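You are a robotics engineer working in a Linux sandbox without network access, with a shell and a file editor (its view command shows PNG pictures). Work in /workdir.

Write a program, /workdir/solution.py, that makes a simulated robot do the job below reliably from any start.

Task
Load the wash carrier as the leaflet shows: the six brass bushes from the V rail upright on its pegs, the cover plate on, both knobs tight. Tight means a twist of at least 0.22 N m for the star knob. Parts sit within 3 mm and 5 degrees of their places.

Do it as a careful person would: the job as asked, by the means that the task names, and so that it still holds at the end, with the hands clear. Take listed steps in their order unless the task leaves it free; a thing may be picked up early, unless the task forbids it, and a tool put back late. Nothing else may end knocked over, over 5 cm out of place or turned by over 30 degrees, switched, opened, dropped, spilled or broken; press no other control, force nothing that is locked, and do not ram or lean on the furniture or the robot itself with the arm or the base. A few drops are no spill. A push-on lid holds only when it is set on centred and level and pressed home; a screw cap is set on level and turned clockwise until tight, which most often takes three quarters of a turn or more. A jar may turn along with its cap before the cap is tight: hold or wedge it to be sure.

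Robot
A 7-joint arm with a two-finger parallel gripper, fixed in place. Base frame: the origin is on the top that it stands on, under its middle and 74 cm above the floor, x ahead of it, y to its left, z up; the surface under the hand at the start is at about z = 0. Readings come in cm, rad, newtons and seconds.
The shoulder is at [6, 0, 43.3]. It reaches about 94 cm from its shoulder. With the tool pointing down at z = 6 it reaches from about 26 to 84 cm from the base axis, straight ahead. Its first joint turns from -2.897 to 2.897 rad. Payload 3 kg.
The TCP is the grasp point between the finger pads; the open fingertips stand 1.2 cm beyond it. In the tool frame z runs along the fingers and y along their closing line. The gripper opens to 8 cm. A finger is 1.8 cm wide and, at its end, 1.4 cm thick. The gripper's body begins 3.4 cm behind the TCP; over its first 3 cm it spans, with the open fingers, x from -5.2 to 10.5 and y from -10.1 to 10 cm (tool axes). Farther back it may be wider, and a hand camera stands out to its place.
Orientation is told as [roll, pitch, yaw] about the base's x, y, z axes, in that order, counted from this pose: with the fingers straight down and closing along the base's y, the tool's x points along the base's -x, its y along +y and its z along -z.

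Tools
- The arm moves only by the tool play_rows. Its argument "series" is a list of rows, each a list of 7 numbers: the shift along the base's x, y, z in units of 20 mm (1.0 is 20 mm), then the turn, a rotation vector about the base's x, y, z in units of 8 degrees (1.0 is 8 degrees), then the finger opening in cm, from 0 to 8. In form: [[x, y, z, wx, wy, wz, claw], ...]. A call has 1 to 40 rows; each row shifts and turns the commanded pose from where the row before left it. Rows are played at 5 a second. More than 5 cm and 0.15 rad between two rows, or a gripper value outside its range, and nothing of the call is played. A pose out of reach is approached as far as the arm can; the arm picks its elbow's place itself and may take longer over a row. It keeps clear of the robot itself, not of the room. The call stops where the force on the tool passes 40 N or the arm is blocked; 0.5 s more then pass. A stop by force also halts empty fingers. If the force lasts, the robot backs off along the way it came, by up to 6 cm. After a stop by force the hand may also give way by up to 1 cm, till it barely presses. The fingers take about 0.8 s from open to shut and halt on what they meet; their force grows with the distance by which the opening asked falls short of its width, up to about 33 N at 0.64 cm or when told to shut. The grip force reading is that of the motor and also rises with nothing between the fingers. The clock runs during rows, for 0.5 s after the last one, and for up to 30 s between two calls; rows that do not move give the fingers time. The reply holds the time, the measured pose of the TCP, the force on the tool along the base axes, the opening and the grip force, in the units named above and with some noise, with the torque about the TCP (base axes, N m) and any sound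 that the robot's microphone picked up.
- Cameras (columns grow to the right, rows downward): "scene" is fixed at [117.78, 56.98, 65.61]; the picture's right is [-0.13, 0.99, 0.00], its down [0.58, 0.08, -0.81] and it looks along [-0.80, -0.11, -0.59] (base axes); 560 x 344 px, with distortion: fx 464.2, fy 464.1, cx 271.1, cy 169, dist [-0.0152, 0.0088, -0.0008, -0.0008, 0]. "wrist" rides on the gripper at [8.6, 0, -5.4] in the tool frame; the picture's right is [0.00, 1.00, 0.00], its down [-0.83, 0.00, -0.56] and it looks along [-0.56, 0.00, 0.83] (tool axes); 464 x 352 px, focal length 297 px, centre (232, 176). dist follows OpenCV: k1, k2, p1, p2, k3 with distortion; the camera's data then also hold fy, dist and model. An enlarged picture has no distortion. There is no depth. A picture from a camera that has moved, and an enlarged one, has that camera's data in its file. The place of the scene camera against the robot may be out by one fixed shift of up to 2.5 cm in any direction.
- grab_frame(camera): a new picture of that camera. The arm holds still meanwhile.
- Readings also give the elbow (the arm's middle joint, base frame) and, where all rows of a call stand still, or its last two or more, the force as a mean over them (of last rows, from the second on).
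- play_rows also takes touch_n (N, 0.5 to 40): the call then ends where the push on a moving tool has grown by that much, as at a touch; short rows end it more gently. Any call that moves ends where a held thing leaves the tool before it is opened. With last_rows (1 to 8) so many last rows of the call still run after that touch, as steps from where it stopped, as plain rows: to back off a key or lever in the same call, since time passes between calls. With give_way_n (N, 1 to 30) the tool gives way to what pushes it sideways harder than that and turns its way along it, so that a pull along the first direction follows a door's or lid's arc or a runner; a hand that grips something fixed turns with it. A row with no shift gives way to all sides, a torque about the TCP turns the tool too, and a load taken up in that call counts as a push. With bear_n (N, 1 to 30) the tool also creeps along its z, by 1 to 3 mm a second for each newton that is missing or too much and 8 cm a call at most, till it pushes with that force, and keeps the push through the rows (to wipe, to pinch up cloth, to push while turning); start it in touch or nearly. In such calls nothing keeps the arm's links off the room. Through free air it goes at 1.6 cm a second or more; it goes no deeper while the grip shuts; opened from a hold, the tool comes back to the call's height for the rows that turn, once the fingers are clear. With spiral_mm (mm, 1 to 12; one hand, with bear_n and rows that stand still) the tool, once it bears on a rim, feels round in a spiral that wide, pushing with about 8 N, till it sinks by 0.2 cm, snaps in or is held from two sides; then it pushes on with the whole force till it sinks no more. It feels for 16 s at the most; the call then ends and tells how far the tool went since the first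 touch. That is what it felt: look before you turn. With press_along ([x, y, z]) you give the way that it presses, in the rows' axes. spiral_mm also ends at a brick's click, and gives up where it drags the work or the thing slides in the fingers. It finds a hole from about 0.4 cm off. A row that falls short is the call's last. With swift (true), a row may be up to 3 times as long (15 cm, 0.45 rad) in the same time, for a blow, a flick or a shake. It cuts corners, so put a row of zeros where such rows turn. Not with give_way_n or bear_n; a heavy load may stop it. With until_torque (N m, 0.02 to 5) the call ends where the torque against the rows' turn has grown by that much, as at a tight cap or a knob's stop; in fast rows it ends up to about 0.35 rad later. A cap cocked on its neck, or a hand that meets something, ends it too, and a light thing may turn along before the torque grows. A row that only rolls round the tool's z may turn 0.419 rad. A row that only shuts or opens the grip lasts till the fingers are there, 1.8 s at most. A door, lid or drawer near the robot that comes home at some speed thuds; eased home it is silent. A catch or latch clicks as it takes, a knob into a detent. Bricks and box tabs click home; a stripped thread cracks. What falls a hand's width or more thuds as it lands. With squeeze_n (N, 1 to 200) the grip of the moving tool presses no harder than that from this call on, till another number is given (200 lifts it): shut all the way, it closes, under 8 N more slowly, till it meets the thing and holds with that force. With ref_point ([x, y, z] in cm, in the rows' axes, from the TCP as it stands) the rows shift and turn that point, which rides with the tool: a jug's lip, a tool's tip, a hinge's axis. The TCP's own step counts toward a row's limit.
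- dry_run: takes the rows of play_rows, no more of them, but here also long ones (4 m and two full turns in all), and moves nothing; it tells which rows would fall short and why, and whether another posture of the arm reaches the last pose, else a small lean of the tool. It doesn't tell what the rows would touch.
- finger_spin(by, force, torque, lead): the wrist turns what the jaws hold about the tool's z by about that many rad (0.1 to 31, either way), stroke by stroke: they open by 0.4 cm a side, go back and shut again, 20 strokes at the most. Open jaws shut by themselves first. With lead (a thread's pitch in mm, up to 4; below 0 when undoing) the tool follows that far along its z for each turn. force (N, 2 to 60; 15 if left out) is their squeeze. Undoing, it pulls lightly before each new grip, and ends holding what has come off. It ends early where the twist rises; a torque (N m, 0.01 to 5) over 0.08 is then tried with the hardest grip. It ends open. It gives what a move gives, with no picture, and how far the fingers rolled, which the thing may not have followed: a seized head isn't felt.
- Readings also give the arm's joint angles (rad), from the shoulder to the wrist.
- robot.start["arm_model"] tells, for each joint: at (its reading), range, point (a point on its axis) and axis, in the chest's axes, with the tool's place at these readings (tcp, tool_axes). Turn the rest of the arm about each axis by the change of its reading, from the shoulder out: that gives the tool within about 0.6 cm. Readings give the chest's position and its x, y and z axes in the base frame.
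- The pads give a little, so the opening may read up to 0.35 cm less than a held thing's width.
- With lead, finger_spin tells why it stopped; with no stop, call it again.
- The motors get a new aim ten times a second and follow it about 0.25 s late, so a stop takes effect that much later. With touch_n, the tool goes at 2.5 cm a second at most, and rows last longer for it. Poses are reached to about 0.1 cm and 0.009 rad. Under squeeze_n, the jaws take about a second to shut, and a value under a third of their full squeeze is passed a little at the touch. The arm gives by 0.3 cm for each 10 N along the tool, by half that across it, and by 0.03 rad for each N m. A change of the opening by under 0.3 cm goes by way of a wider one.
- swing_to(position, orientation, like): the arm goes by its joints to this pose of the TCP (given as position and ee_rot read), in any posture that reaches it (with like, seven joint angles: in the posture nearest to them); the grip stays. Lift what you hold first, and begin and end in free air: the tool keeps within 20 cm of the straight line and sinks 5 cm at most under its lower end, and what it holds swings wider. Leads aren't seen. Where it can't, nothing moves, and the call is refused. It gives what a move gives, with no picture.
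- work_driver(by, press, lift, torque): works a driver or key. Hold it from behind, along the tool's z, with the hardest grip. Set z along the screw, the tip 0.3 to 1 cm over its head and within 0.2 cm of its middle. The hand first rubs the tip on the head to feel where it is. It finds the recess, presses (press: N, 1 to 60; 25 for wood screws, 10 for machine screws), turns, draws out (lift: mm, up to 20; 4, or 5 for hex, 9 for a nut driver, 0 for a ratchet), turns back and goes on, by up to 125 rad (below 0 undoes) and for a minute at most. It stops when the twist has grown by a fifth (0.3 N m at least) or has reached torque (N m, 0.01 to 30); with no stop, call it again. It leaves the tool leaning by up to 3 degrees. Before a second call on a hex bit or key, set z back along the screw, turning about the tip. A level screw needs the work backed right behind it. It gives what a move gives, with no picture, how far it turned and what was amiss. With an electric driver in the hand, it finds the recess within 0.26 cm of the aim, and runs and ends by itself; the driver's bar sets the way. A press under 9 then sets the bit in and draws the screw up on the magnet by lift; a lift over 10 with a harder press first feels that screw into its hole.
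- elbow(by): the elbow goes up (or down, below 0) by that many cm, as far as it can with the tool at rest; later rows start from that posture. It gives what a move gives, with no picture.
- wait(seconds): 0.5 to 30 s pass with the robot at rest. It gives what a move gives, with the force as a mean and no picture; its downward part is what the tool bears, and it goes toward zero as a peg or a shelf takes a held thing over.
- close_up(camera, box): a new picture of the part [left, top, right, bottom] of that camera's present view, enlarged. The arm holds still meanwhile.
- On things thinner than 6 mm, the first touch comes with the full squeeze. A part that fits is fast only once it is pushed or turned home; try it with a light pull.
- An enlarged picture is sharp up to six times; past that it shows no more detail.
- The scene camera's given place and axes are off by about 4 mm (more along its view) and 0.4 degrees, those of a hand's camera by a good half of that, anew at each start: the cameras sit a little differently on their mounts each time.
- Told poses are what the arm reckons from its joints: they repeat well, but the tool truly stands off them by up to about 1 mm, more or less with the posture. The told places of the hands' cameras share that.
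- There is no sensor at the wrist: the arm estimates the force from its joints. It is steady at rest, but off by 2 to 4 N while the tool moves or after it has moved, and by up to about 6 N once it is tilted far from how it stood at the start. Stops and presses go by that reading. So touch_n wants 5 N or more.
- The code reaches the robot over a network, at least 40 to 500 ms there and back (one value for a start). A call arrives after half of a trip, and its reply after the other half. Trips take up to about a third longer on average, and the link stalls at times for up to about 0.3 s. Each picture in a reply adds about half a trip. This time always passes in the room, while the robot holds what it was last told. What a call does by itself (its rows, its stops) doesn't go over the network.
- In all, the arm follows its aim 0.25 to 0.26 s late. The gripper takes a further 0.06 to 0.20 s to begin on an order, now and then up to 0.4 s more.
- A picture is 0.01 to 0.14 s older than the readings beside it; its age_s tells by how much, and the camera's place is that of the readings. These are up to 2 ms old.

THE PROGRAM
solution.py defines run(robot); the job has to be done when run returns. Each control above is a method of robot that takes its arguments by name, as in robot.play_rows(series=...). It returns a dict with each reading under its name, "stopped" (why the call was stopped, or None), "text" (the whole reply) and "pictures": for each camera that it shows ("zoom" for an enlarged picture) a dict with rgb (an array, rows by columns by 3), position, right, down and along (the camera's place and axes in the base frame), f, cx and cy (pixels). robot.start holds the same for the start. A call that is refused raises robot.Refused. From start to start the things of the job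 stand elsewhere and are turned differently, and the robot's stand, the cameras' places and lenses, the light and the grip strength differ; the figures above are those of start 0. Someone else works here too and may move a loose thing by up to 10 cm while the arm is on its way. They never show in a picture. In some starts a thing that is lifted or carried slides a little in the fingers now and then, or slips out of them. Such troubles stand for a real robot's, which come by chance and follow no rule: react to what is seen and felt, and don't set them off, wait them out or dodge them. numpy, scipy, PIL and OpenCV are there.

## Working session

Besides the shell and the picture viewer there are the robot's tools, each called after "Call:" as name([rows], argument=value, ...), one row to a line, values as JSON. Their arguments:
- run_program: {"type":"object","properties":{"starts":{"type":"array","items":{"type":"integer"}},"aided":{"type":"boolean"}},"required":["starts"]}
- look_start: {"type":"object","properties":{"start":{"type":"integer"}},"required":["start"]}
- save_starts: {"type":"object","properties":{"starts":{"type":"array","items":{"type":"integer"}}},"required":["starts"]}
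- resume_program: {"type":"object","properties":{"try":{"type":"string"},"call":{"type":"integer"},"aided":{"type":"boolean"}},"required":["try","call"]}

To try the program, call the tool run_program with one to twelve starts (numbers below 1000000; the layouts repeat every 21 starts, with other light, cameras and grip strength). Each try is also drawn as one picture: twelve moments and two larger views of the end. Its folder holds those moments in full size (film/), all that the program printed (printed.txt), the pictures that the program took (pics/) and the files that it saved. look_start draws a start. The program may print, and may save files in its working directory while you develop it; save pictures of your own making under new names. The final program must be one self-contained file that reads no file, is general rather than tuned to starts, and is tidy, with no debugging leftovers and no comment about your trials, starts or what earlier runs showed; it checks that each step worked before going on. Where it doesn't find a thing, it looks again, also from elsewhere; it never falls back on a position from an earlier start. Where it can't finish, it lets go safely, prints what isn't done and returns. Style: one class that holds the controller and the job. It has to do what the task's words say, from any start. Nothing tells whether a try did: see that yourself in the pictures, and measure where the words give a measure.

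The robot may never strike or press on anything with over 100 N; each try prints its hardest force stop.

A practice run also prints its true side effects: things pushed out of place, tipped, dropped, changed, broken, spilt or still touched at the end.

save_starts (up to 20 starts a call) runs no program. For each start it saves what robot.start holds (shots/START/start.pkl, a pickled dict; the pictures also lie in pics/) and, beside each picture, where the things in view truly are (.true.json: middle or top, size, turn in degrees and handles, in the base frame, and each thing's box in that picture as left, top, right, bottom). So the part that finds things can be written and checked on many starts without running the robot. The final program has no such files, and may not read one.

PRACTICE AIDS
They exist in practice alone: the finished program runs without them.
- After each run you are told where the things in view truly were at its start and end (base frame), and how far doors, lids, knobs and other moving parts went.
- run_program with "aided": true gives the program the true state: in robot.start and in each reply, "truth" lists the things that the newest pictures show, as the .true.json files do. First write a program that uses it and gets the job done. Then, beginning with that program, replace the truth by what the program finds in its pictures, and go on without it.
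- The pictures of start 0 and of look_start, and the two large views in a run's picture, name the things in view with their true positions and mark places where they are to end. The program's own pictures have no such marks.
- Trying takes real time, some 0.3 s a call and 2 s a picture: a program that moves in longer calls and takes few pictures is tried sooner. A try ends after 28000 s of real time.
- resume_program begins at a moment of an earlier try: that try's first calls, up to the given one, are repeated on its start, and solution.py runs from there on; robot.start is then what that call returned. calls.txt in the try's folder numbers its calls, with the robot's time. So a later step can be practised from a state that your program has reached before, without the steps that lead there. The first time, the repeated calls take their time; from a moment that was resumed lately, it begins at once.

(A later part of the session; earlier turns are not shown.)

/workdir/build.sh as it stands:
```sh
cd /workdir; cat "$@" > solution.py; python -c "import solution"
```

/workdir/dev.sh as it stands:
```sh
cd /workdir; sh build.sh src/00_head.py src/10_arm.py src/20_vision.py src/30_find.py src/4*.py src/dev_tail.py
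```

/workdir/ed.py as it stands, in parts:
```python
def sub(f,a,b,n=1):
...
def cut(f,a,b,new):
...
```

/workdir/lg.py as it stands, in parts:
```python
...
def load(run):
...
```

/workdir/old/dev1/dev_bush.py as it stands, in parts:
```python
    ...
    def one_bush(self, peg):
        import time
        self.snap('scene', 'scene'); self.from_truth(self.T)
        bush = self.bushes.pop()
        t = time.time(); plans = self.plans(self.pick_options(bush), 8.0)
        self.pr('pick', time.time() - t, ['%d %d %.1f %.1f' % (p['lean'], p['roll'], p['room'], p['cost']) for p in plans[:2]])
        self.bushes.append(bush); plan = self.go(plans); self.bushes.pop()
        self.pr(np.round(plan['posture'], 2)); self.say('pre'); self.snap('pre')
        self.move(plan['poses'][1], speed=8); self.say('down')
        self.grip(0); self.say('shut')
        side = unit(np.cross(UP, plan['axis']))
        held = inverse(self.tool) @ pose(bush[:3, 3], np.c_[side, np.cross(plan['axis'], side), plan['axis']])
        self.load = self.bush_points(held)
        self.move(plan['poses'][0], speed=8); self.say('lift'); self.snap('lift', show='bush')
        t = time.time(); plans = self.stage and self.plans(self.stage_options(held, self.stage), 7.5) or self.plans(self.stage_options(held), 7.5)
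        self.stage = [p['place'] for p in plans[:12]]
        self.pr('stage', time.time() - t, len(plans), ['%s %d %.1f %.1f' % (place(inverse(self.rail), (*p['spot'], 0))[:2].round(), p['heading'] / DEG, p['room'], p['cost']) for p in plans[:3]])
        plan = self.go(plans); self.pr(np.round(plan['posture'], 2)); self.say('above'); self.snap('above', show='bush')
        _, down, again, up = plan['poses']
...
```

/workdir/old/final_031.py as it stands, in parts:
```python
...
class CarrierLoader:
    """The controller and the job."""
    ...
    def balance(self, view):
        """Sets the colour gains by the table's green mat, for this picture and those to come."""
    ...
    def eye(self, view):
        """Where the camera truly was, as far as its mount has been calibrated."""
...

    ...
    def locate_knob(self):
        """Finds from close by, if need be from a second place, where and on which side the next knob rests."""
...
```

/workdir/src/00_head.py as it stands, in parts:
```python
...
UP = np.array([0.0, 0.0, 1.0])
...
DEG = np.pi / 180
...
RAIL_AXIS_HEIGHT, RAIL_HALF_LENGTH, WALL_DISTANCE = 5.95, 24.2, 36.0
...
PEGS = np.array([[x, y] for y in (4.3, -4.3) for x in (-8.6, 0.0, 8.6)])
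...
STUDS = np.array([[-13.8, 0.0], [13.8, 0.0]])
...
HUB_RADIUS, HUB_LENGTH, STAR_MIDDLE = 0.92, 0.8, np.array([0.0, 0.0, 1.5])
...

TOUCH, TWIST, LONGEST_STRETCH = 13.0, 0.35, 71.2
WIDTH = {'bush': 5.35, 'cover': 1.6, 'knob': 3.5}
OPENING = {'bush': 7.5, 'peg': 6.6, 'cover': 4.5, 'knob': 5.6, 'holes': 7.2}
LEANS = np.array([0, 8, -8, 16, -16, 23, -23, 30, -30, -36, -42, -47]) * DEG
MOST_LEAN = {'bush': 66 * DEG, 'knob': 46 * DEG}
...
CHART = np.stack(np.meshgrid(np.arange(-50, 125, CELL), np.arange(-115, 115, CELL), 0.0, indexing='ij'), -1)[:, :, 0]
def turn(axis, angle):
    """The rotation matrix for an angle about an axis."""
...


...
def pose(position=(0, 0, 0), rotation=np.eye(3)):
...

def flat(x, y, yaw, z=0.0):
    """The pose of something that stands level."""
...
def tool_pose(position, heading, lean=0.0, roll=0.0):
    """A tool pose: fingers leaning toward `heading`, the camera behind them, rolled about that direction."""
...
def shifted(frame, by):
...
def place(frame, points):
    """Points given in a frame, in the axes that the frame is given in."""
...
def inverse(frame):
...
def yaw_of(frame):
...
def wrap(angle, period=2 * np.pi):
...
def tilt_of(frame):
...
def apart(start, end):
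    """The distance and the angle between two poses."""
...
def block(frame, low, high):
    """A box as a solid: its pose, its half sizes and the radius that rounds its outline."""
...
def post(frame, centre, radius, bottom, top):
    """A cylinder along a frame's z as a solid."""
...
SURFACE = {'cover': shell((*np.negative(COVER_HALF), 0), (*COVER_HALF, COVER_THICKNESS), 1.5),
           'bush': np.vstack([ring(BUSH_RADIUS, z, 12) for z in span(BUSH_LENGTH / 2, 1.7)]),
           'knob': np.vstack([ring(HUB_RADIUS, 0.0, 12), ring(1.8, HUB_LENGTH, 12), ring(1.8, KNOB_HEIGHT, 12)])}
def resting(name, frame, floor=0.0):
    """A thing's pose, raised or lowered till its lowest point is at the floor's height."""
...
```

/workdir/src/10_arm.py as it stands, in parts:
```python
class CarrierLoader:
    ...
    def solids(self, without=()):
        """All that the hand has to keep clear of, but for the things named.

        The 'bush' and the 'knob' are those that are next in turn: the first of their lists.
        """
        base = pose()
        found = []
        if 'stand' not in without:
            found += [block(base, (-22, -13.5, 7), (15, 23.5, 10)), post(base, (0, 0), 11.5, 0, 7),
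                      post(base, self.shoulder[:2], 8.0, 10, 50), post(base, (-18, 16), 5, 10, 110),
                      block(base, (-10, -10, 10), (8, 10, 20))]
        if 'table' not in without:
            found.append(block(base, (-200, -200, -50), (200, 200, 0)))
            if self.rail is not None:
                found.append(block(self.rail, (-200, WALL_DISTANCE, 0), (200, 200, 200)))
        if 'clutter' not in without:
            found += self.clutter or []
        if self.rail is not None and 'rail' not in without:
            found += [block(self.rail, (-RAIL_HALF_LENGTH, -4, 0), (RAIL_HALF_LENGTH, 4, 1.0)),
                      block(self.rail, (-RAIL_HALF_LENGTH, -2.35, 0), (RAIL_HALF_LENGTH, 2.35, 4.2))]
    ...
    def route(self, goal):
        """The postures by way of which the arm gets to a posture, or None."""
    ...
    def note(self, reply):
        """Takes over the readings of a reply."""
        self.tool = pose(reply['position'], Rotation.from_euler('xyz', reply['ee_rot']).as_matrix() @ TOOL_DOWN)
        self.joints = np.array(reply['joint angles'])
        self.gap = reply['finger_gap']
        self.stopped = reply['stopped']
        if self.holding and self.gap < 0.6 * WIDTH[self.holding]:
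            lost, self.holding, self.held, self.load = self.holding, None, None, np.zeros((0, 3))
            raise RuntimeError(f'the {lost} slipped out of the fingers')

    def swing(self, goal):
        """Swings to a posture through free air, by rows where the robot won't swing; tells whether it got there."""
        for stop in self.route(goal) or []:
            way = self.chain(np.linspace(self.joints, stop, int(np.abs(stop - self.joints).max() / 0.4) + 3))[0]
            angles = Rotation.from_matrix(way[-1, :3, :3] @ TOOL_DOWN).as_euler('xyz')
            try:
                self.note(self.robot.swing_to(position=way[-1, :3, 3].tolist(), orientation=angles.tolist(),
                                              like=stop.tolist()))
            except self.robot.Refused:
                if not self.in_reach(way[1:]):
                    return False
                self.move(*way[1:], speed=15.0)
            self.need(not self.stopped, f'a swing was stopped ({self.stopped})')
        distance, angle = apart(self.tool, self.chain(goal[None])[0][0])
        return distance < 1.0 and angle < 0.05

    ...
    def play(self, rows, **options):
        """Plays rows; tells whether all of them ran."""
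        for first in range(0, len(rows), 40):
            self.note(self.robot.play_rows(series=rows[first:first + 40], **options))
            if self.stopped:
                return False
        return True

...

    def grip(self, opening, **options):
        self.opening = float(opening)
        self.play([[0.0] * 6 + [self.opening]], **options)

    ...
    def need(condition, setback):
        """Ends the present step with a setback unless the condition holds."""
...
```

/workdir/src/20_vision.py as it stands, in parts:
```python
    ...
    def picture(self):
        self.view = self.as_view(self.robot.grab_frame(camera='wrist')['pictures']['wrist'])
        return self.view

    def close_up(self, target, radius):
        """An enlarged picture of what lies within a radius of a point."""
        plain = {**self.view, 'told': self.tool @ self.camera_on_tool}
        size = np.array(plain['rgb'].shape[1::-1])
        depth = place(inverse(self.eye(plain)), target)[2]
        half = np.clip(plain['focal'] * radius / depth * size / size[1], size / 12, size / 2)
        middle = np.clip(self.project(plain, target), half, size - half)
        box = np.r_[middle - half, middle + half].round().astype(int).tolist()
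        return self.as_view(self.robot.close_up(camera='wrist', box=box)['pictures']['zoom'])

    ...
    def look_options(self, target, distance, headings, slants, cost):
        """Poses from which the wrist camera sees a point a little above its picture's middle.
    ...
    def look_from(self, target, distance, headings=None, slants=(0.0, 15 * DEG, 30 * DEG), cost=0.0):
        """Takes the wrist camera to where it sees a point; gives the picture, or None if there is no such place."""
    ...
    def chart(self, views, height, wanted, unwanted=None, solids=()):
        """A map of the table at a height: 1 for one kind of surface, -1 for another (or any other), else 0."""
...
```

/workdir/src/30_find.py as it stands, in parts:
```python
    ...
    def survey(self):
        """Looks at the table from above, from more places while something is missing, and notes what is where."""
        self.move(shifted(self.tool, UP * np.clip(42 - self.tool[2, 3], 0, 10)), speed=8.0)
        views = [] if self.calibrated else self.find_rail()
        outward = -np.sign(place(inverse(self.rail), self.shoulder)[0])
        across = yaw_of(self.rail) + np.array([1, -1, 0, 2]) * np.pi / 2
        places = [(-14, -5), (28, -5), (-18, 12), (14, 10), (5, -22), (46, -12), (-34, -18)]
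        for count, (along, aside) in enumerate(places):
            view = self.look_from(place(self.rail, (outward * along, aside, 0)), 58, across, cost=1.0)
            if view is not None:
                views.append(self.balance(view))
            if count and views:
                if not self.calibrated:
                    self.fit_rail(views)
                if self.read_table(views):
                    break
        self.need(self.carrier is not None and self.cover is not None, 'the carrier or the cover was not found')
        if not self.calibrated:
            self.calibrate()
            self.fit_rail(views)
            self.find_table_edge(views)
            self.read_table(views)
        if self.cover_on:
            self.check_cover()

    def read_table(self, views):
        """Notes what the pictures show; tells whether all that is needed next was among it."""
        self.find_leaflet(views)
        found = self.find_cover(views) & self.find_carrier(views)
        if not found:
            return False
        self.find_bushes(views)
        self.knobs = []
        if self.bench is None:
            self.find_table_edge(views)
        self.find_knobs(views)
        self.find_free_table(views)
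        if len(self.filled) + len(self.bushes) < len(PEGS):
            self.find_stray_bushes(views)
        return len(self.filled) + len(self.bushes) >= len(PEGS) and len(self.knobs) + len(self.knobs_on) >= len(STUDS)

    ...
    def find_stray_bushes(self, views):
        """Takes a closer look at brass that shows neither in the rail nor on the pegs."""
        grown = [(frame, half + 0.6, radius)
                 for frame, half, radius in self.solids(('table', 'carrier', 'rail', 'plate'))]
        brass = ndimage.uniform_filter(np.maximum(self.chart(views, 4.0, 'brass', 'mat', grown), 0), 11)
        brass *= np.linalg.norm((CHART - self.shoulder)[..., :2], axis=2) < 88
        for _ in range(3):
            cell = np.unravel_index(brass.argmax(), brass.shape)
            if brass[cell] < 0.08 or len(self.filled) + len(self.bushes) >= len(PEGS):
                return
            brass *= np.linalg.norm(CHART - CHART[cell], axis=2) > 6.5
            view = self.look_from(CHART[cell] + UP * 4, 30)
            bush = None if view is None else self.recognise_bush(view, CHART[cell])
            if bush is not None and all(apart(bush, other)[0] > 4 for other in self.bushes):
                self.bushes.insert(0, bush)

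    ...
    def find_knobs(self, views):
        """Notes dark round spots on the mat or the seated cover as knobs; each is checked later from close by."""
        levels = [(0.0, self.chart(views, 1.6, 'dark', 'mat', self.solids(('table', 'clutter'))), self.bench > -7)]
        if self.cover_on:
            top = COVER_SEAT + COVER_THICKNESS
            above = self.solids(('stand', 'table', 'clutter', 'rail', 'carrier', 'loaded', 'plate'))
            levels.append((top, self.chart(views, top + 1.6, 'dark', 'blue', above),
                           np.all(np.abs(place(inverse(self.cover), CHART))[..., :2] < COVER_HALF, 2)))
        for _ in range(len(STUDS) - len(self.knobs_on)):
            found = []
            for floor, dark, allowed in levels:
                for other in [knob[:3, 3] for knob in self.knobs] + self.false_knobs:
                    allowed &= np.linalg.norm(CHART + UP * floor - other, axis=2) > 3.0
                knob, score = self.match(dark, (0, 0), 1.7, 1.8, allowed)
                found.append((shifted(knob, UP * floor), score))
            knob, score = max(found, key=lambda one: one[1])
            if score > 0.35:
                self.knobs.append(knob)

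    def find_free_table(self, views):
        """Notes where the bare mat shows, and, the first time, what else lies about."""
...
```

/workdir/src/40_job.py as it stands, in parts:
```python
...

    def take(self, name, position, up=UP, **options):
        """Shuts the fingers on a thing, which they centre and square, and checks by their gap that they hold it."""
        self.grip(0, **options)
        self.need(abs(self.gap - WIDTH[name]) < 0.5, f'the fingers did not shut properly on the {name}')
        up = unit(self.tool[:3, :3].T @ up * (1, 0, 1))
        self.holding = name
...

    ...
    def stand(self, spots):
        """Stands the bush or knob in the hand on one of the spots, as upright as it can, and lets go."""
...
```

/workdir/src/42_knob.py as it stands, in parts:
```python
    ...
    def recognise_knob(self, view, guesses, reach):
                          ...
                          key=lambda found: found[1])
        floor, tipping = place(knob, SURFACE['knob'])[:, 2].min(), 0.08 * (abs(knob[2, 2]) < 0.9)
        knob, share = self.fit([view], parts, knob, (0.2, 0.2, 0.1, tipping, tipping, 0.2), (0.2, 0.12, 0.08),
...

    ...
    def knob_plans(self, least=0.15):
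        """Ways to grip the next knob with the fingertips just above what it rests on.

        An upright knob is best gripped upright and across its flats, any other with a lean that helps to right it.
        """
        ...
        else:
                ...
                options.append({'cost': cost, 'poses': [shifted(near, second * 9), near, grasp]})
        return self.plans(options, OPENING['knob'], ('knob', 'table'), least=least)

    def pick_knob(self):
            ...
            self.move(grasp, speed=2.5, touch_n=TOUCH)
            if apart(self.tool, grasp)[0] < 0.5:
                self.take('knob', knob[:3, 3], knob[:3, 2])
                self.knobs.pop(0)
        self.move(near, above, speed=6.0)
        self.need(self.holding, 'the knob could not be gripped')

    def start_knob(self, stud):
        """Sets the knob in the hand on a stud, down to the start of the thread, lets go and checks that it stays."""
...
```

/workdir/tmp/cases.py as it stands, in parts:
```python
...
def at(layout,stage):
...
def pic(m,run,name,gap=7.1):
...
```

```bash
cd /workdir && cat > tmp/e4.py <<'E'
from ed import *
sub(F,"""        outward = -np.sign(place(inverse(self.rail), self.shoulder)[0])
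        across = yaw_of(self.rail) + np.array([1, -1, 0, 2]) * np.pi / 2
        places = [(-14, -5), (28, -5), (-18, 12), (14, 10), (5, -22), (46, -12), (-34, -18)]
        for count, (along, aside) in enumerate(places):
            view = self.look_from(place(self.rail, (outward * along, aside, 0)), 58, across, cost=1.0)
""","""        for count, look in enumerate(self.survey_looks()):
            view = self.look_from(*look, cost=1.0)
""")
sub(F,'''    def read_table(self, views):''','''    def survey_looks(self):
        """Where to look in turn: down on the table, and aslant under the edges of the robot's stand."""
        along = self.rail @ flat(0, 0, np.pi * (place(inverse(self.rail), self.shoulder)[0] > 0))
        side = along[:3, 1] @ self.rail[:3, 1]
        across = yaw_of(self.rail) + np.array([1, -1, 0, 2]) * np.pi / 2
        down = [(place(along, (ahead, side * aside, 0)), 58, across)
                for ahead, aside in ((-14, -5), (28, -5), (-18, 12), (14, 10), (5, -22), (46, -12), (-34, -18))]
        aslant = [(place(flat(*STAND_MIDDLE, heading), (-STAND_HALF, 0, 0)), 38, heading + np.array([0, 0.4, -0.4]),
                   np.array([48, 38]) * DEG) for heading in yaw_of(along) + np.pi + np.array([0.5, -0.5])]
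        return down[:3] + aslant + down[3:]

    def read_table(self, views):''')
sub(F,"""        self.find_knobs(views)
        self.find_free_table(views)""","""        knobs_show = self.find_knobs(views)
        self.find_free_table(views)""")
sub(F,"len(PEGS) and len(self.knobs) + len(self.knobs_on) >= len(STUDS)","len(PEGS) and knobs_show")
sub(F,'''        """Notes dark round spots on the mat or the seated cover as knobs; each is checked later from close by."""
        levels = [(0.0, self.chart(views, 1.6, 'dark', 'mat', self.solids(('table', 'clutter'))), self.bench > -7)]
''','''        """Notes dark round spots on the mat or the seated cover as knobs; tells whether all of them are plain to see.

        Each is checked later from close by.
        """
        on_table = (self.bench > -7) & (place(inverse(self.rail), CHART)[..., 1] < WALL_DISTANCE)
        levels = [(0.0, self.chart(views, 1.6, 'dark', 'mat', self.solids(('table', 'clutter'))),
                   on_table & (np.linalg.norm((CHART - self.shoulder)[..., :2], axis=2) < REACH))]
        plain = True
''')
sub(F,"""            if score > 0.35:
                self.knobs.append(knob)
""","""            if score > 0.33:
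                self.knobs.append(knob)
            plain &= score > 0.5
        return plain
""")
sub(F,"[..., :2], axis=2) < 88","[..., :2], axis=2) < REACH")
sub(H,"TOUCH, TWIST, LONGEST_STRETCH = 13.0, 0.35, 71.2","STAND_MIDDLE, STAND_HALF, REACH, LONGEST_STRETCH = (-3.5, 5.0), 18.5, 88.0, 71.2\nTOUCH, TWIST = 13.0, 0.35")
sub(A,"""            found += [block(base, (-22, -13.5, 7), (15, 23.5, 10)), post(base, (0, 0), 11.5, 0, 7),
                      post(base, self.shoulder[:2], 8.0, 10, 50), post(base, (-18, 16), 5, 10, 110),
                      block(base, (-10, -10, 10), (8, 10, 20))]
""","""            found += [block(flat(*STAND_MIDDLE, 0), (-STAND_HALF, -STAND_HALF, 7), (STAND_HALF, STAND_HALF, 10)),
                      post(base, (0, 0), 11.5, 0, 7), post(base, self.shoulder[:2], 8.0, 10, 50),
                      post(base, (-18, 16), 5, 10, 110), block(base, (-10, -10, 10), (8, 10, 20))]
""")
sub(A,"self.gap < 0.6 * WIDTH[self.holding]","self.gap < 0.35 * WIDTH[self.holding]")
sub(J,'''    def take(self, name, position, up=UP, **options):''','''    def take(self, name, position, up=UP, slack=0.5):''')
sub(J,"""        self.grip(0, **options)
        self.need(abs(self.gap - WIDTH[name]) < 0.5,""","""        self.grip(0)
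        self.need(abs(self.gap - WIDTH[name]) < slack,""")
sub(A,"""    def grip(self, opening, **options):
        self.opening = float(opening)
        self.play([[0.0] * 6 + [self.opening]], **options)""","""    def grip(self, opening):
        self.opening = float(opening)
        self.play([[0.0] * 6 + [self.opening]])""")
cut(K,'''        An upright knob is best gripped upright''','''        return self.plans(options, OPENING['knob'], ('knob', 'table'), least=least)''','''        An upright knob is best gripped upright and across its flats, any other across its tilt and with a lean that
        helps to right it. Where there is no room for that, it is gripped askew, only to be carried to a better place.
        """
        knob, tilt = self.knobs[0], tilt_of(self.knobs[0])
        foot = np.r_[place(knob, STAR_MIDDLE)[:2], place(knob, SURFACE['knob'])[:, 2].min()]
        first = yaw_of(knob) if abs(knob[2, 2]) > 0.9 else np.arctan2(knob[1, 2], knob[0, 2])
        grasps = []
        for heading, lean, aside in itertools.product(first + np.arange(36) * 10 * DEG, LEANS, (0, 0.5, -0.5)):
            height = 0.3 + 1.2 * np.cos(lean) + 0.9 * abs(np.sin(lean))
            grasp = flat(*foot[:2], heading, foot[2]) @ tool_pose((aside, 0, height), 0, lean)
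            needed = np.arctan2(*(knob[:3, 2] @ grasp[:3, :3] * (1, 0, -1))[::2])
            if tilt < 20 * DEG:
                cost = 1.7 * abs(lean) + 0.5 * (lean != 0) + 1.5 * abs(wrap(heading - yaw_of(knob), np.pi / 3))
            elif self.is_askew(knob, grasp):
                cost = 25 + 1.7 * abs(lean) + 3 * abs(knob[:3, 2] @ grasp[:3, 1])
            else:
                short = needed - np.clip(needed, -29 * DEG, MOST_LEAN['knob'])
                cost = 12 * abs(short) + abs(knob[:3, 2] @ grasp[:3, 1])
            grasps.append((grasp, cost + 3 * abs(aside)))
        room = self.room([grasp for grasp, _ in grasps], self.hand_body[::3], self.solids(('knob',)))
        grasps = sorted((one for one, gap in zip(grasps, room) if gap > least), key=lambda one: one[1])
        for count in range(0, len(grasps), 250):
            options = []
            for grasp, cost in grasps[count:count + 250]:
                back = -grasp[:3, 2]
                ways_out = (back * 3 + UP * 1.5, UP), (UP * 4.5, UP), (back * 4.5, back), (back * (5, 5, 2), UP)
                for first, second in ways_out:
                    near = shifted(grasp, first)
                    options.append({'cost': cost, 'poses': [shifted(near, second * 9), near, grasp]})
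            plans = self.plans(options, OPENING['knob'], ('knob', 'table'), least=least)
            if plans:
                return plans
        return []

    @staticmethod
    def is_askew(knob, grasp):
        """Whether a knob's axis lies well out of the plane between the pads."""
        return abs(knob[:3, 2] @ grasp[:3, 1]) > 0.3
@@''')
s=open(K).read(); print(s[s.index('@@')-200:s.index('@@')+200])
E
cat ed.py; python tmp/e4.py
```

```text
def sub(f,a,b,n=1):
    s=open(f).read(); assert s.count(a)>=1,(f,a); open(f,'w').write(s.replace(a,b) if n==0 else s.replace(a,b,n))
def cut(f,a,b,new):
    s=open(f).read(); i=s.index(a); j=s.index(b,i) if b else len(s); open(f,'w').write(s[:i]+new+s[j:])
H,A,V,F,J,C,K,W=['/workdir/src/'+n+'.py' for n in '00_head 10_arm 20_vision 30_find 40_job 41_cover 42_knob 49_work'.split()]
      return []

    @staticmethod
    def is_askew(knob, grasp):
        """Whether a knob's axis lies well out of the plane between the pads."""
        return abs(knob[:3, 2] @ grasp[:3, 1]) > 0.3
@@        return self.plans(options, OPENING['knob'], ('knob', 'table'), least=least)

    def pick_knob(self):
        """Lifts the next knob, after a last look at it unless something stands between 
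```

```bash
cd /workdir && cat > tmp/e5.py <<'E'
from ed import *
sub(K,"@@        return self.plans(options, OPENING['knob'], ('knob', 'table'), least=least)\n","")
sub(K,"""            if apart(self.tool, grasp)[0] < 0.5:
                self.take('knob', knob[:3, 3], knob[:3, 2])
                self.knobs.pop(0)
""","""            if apart(self.tool, grasp)[0] < 0.5:
                if self.is_askew(knob, grasp):
                    self.take('knob', self.foot_of(knob), slack=2.0)
                else:
                    self.take('knob', knob[:3, 3], knob[:3, 2])
                self.knobs.pop(0)
""")
sub(K,"""        knob, tilt = self.knobs[0], tilt_of(self.knobs[0])
        foot = np.r_[place(knob, STAR_MIDDLE)[:2], place(knob, SURFACE['knob'])[:, 2].min()]
""","""        knob, tilt, foot = self.knobs[0], tilt_of(self.knobs[0]), self.foot_of(self.knobs[0])
""")
sub(K,'''    @staticmethod
    def is_askew(''','''    @staticmethod
    def foot_of(knob):
        """The point below the middle of a knob's star on what the knob rests on."""
        return np.r_[place(knob, STAR_MIDDLE)[:2], place(knob, SURFACE['knob'])[:, 2].min()]

    @staticmethod
    def is_askew(''')
sub(K,"floor, tipping = place(knob, SURFACE['knob'])[:, 2].min(), 0.08","floor, tipping = self.foot_of(knob)[2], 0.08")
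E
python tmp/e5.py; sh dev.sh; cat > tmp/k45.py <<'E'
from cases import *
m=at(3,'put_knob_on'); m.carrier=flat(47,-12,2*DEG); m.knobs_on=[0]; m.opening=5.6
print(m.clutter and len(m.clutter), xyw(m.leaflet))
for h in range(0,360,30):
    m.knobs=[resting('knob',flat(22,-16.5,h*DEG)@pose(rotation=turn((0,1,0),45*DEG))@flat(0,0,0,-1.3))]
    t=time.process_time(); P=m.knob_plans()
    print(h,len(P),[round(float(p['cost']),1) for p in P[:5]],'%.1fs'%(time.process_time()-t))
for layout in (0,1,2):
    m=at(layout,'put_knob_on'); m.opening=7.1
    for look in m.survey_looks():
        P=m.plans(m.look_options(np.asarray(look[0]),look[1],look[2],look[3] if len(look)>3 else (0,15*DEG,30*DEG),1.0),7.1,load=m.load,least=2.0)
        print(layout,look[0].round(),len(P),*([round(float(P[0]['cost']),1),P[0]['poses'][0][:3,3].round(),m.route(P[0]['posture']) is not None] if P else []))
E
python tmp/k45.py
```

```text
7 [47.54 17.65  0.   -5.59]
0 56 [1.4, 1.8, 2.0, 2.3, 2.4] 6.5s
30 53 [1.9, 2.2, 2.9, 2.9, 3.2] 6.1s
60 60 [9.2, 9.3, 9.3, 9.5, 9.7] 6.3s
90 54 [9.1, 9.2, 9.2, 9.4, 9.6] 6.8s
120 44 [6.3, 6.6, 6.6, 7.0, 7.1] 6.7s
150 52 [5.8, 5.9, 6.2, 6.5, 6.6] 6.5s
180 105 [2.9, 3.1, 3.2, 3.3, 3.4] 7.5s
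210 57 [3.3, 3.8, 3.9, 4.2, 4.3] 6.2s
240 60 [0.4, 0.5, 1.0, 1.3, 1.3] 5.8s
270 60 [0.5, 0.6, 1.1, 1.3, 1.3] 5.1s
300 50 [5.2, 5.4, 5.5, 5.8, 6.0] 7.5s
330 54 [3.4, 3.4, 4.0, 4.0, 4.3] 7.3s
0 [17. 31.  0.] 11 0.3 [13. 35. 49.] True
0 [47. 61.  0.] 8 1.2 [52. 55. 49.] True
0 [ 2. 40.  0.] 10 1.0 [ 8. 35. 49.] True
0 [ 2. 23.  0.] 5 0.8 [ 7. 40. 23.] True
0 [14. 10.  0.] 4 0.9 [32. 15. 23.] True
0 [26. 62.  0.] 9 0.5 [23. 65. 49.] True
0 [42. 33.  0.] 12 0.4 [39. 36. 49.] True
0 [64. 69.  0.] 2 3.7 [50. 54. 45.] True
0 [12.  8.  0.] 4 2.4 [15. 11. 49.] True
1 [ 24. -24.   0.] 9 1.3 [ 19. -30.  49.] True
1 [ 54. -54.   0.] 10 0.5 [ 58. -50.  49.] True
1 [33. -9.  0.] 9 1.4 [37. -6. 49.] True
1 [14. -0.  0.] 2 1.4 [32. -5. 23.] False
1 [  2. -13.   0.] 5 1.0 [  7. -30.  23.] True
1 [ 55. -33.   0.] 10 0.4 [ 58. -29.  49.] True
1 [ 26. -50.   0.] 12 0.4 [ 29. -46.  49.] True
1 [ 62. -71.   0.] 2 3.7 [ 48. -57.  45.] True
1 [  1. -19.   0.] 5 1.4 [ -3. -23.  49.] True
2 [34. -0.  0.] 9 0.4 [34.  5. 49.] True
2 [76. -0.  0.] 10 0.5 [76.  5. 49.] True
2 [30. 17.  0.] 10 1.2 [30.  9. 49.] True
2 [13. 14.  0.] 4 0.8 [29. 22. 23.] True
2 [13. -4.  0.] 3 1.4 [ 29. -13.  23.] True
2 [62. 15.  0.] 10 0.4 [62. 20. 49.] True
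2 [ 53. -17.   0.] 11 0.4 [ 53. -12.  49.] True
2 [94. -7.  0.] 2 3.6 [74. -7. 45.] True
2 [ 14. -13.   0.] 6 1.4 [ 14. -18.  49.] True
```

```bash
cd /workdir && tail -105 runs/031_start45/calls.txt | tr '\n' ';' | sed 's/ s / /g; s/play_rows/P/g; s/swing_to/S/g; s/grab_frame/G/g; s/close_up/Z/g; s/dry_run/D/g'; echo; ls runs/031_start45/pics | grep png | tail -40 | tr '\n' ' '; python - <<'E'
import cv2,numpy as np,glob,json
P='runs/031_start45/pics/'
names=[f[len(P):-4] for f in sorted(glob.glob(P+'*.png'))][-42:][:16]
ims=[cv2.putText(cv2.resize(cv2.imread(P+n+'.png'),(360,273)),n,(5,20),0,0.6,(0,255,255),1) for n in names]
cv2.imwrite('tmp/s.png',np.vstack([np.hstack(ims[i:i+4]) for i in (0,4,8,12)]))
for n in names: print(n,json.load(open(P+n+'.json'))['position'])
E
```

```text
257 501.7 Z;258 504.4 S;259 504.5 G;260 504.6 Z;261 515.7 S;262 515.8 D;263 520.0 P;264 520.1 Z;265 521.9 P;266 523.0 P;267 525.2 P;268 526.2 P;269 531.1 P;270 533.1 P;271 536.0 S;272 538.4 S;273 538.5 G;274 541.8 S;275 541.8 G;276 546.5 S;277 546.6 G;278 549.0 S;279 549.1 G;280 549.3 Z;281 552.3 P;282 553.3 P;283 557.9 P;284 560.1 P;285 562.8 S;286 562.9 G;287 566.2 S;288 566.3 G;289 571.0 S;290 571.0 G;291 573.2 S;292 573.3 G;293 573.5 Z;294 576.6 P;295 577.6 P;296 582.2 P;297 584.4 P;298 586.5 S;299 586.5 G;300 589.9 S;301 590.0 G;302 595.4 S;303 595.5 G;304 598.1 S;305 598.2 G;306 598.4 Z;307 602.0 P;308 603.1 P;309 607.7 P;310 609.9 P;311 612.9 S;312 613.0 G;313 616.3 S;314 616.4 G;315 621.4 S;316 621.5 G;317 623.9 S;318 624.0 G;319 624.1 Z;320 627.1 P;321 628.2 P;322 632.8 P;323 635.0 P;324 637.8 S;325 637.8 G;326 641.1 S;327 641.2 G;328 646.9 S;329 647.0 G;330 649.1 S;331 649.2 G;332 649.4 Z;333 653.0 P;334 654.0 P;335 658.6 P;336 660.8 P;337 662.9 S;338 662.9 G;339 666.2 S;340 666.3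 G;341 671.6 S;342 671.7 G;343 674.5 S;344 674.6 G;345 674.7 Z;346 678.7 P;347 679.7 P;348 684.3 P;349 686.5 P;350 689.5 S;351 689.6 G;352 692.9 S;353 693.0 G;354 697.7 S;355 697.8 G;356 701.7 S;357 701.8 G;358 701.9 Z;359 706.3 P;360 707.4 P;361 712.0 P;
286_zoom.png 293_zoom.png 296_wrist.png 297_zoom.png 301_zoom.png 311_wrist.png 313_wrist.png 315_wrist.png 317_wrist.png 318_zoom.png 325_wrist.png 327_wrist.png 329_wrist.png 331_wrist.png 332_zoom.png 338_wrist.png 341_wrist.png 343_wrist.png 345_wrist.png 346_zoom.png 352_wrist.png 354_wrist.png 357_wrist.png 359_wrist.png 360_zoom.png 366_wrist.png 368_wrist.png 370_wrist.png 372_wrist.png 373_zoom.png 380_wrist.png 382_wrist.png 384_wrist.png 386_wrist.png 387_zoom.png 393_wrist.png 395_wrist.png 398_wrist.png 400_wrist.png 401_zoom.png 273_zoom [80.61, -0.02, 25.56]
279_zoom [72.3, -2.16, 11.48]
286_zoom [25.43, -16.15, 21.54]
293_zoom [25.53, -16.2, 21.81]
296_wrist [21.97, -14.98, 25.48]
297_zoom [21.97, -14.98, 25.48]
301_zoom [13.62, -17.66, 8.99]
311_wrist [34.03, -0.13, 58.04]
313_wrist [76.03, 0.02, 58.02]
315_wrist [47.17, -11.99, 39.23]
317_wrist [22.0, -16.55, 25.51]
318_zoom [22.01, -16.56, 25.52]
325_wrist [34.05, -0.1, 58.0]
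327_wrist [76.01, -0.05, 58.05]
329_wrist [47.15, -11.98, 39.22]
331_wrist [21.95, -16.51, 25.49]
```

View /workdir/tmp/s.png

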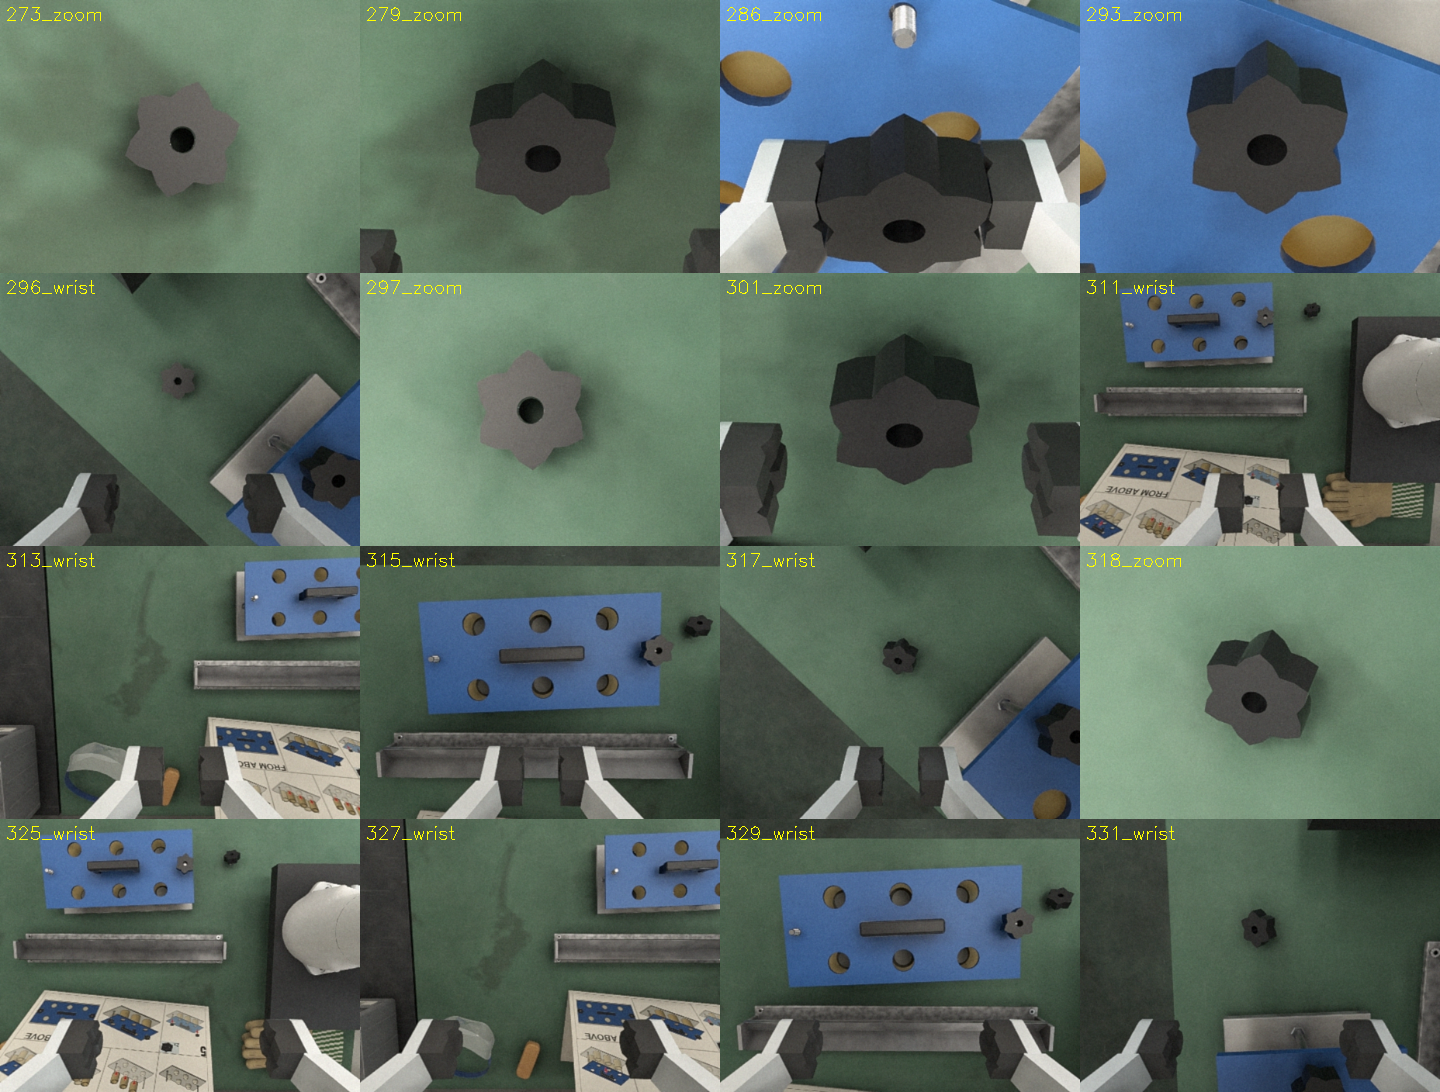

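```bash
cd /workdir && python - <<'E'
from ed import *
sub(K,"cost = 12 * abs(short) + abs(knob[:3, 2] @ grasp[:3, 1])","cost = 12 * abs(short) + 4 * abs(knob[:3, 2] @ grasp[:3, 1])")
E
sh dev.sh; cat > tmp/k45.py <<'E'
from cases import *
import importlib.util
sp=importlib.util.spec_from_file_location('o','old/final_031.py'); O=importlib.util.module_from_spec(sp); sp.loader.exec_module(O)
m=at(3,'put_knob_on'); m.carrier=flat(47,-12,2*DEG); m.knobs_on=[0]; m.opening=5.6; m.mount=np.eye(4); m.gain=np.ones(3,np.float32)
m.balance(pic(m,'031_start45','317_wrist',1.5)); z=pic(m,'031_start45','318_zoom',1.5)
m.knobs=[flat(22,-16.5,0)]
m.look_from=lambda *a,**k:True; m.close_up=lambda *a:z
m.locate_knob(); k=m.knobs[0]; print(k[:3,3],tilt_of(k)/DEG,np.arctan2(k[1,2],k[0,2])/DEG)
print('old',len(O.CarrierLoader.knob_plans(m)))
P=m.knob_plans(); print('new',len(P),[(round(float(p['cost']),1),round(float(abs(k[:3,2]@p['poses'][-1][:3,1])),2),round(float(p['room']),1)) for p in P[:6]])
E
python tmp/k45.py
```

```text
[ 21.82 -15.65   0.58] 40.839120695994836 -71.66209822496165
old 0
new 54 [(8.2, 0.22, 0.3), (8.7, 0.22, 0.3), (8.8, 0.22, 0.6), (8.8, 0.22, 0.3), (9.1, 0.22, 0.3), (9.4, 0.22, 0.6)]
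```

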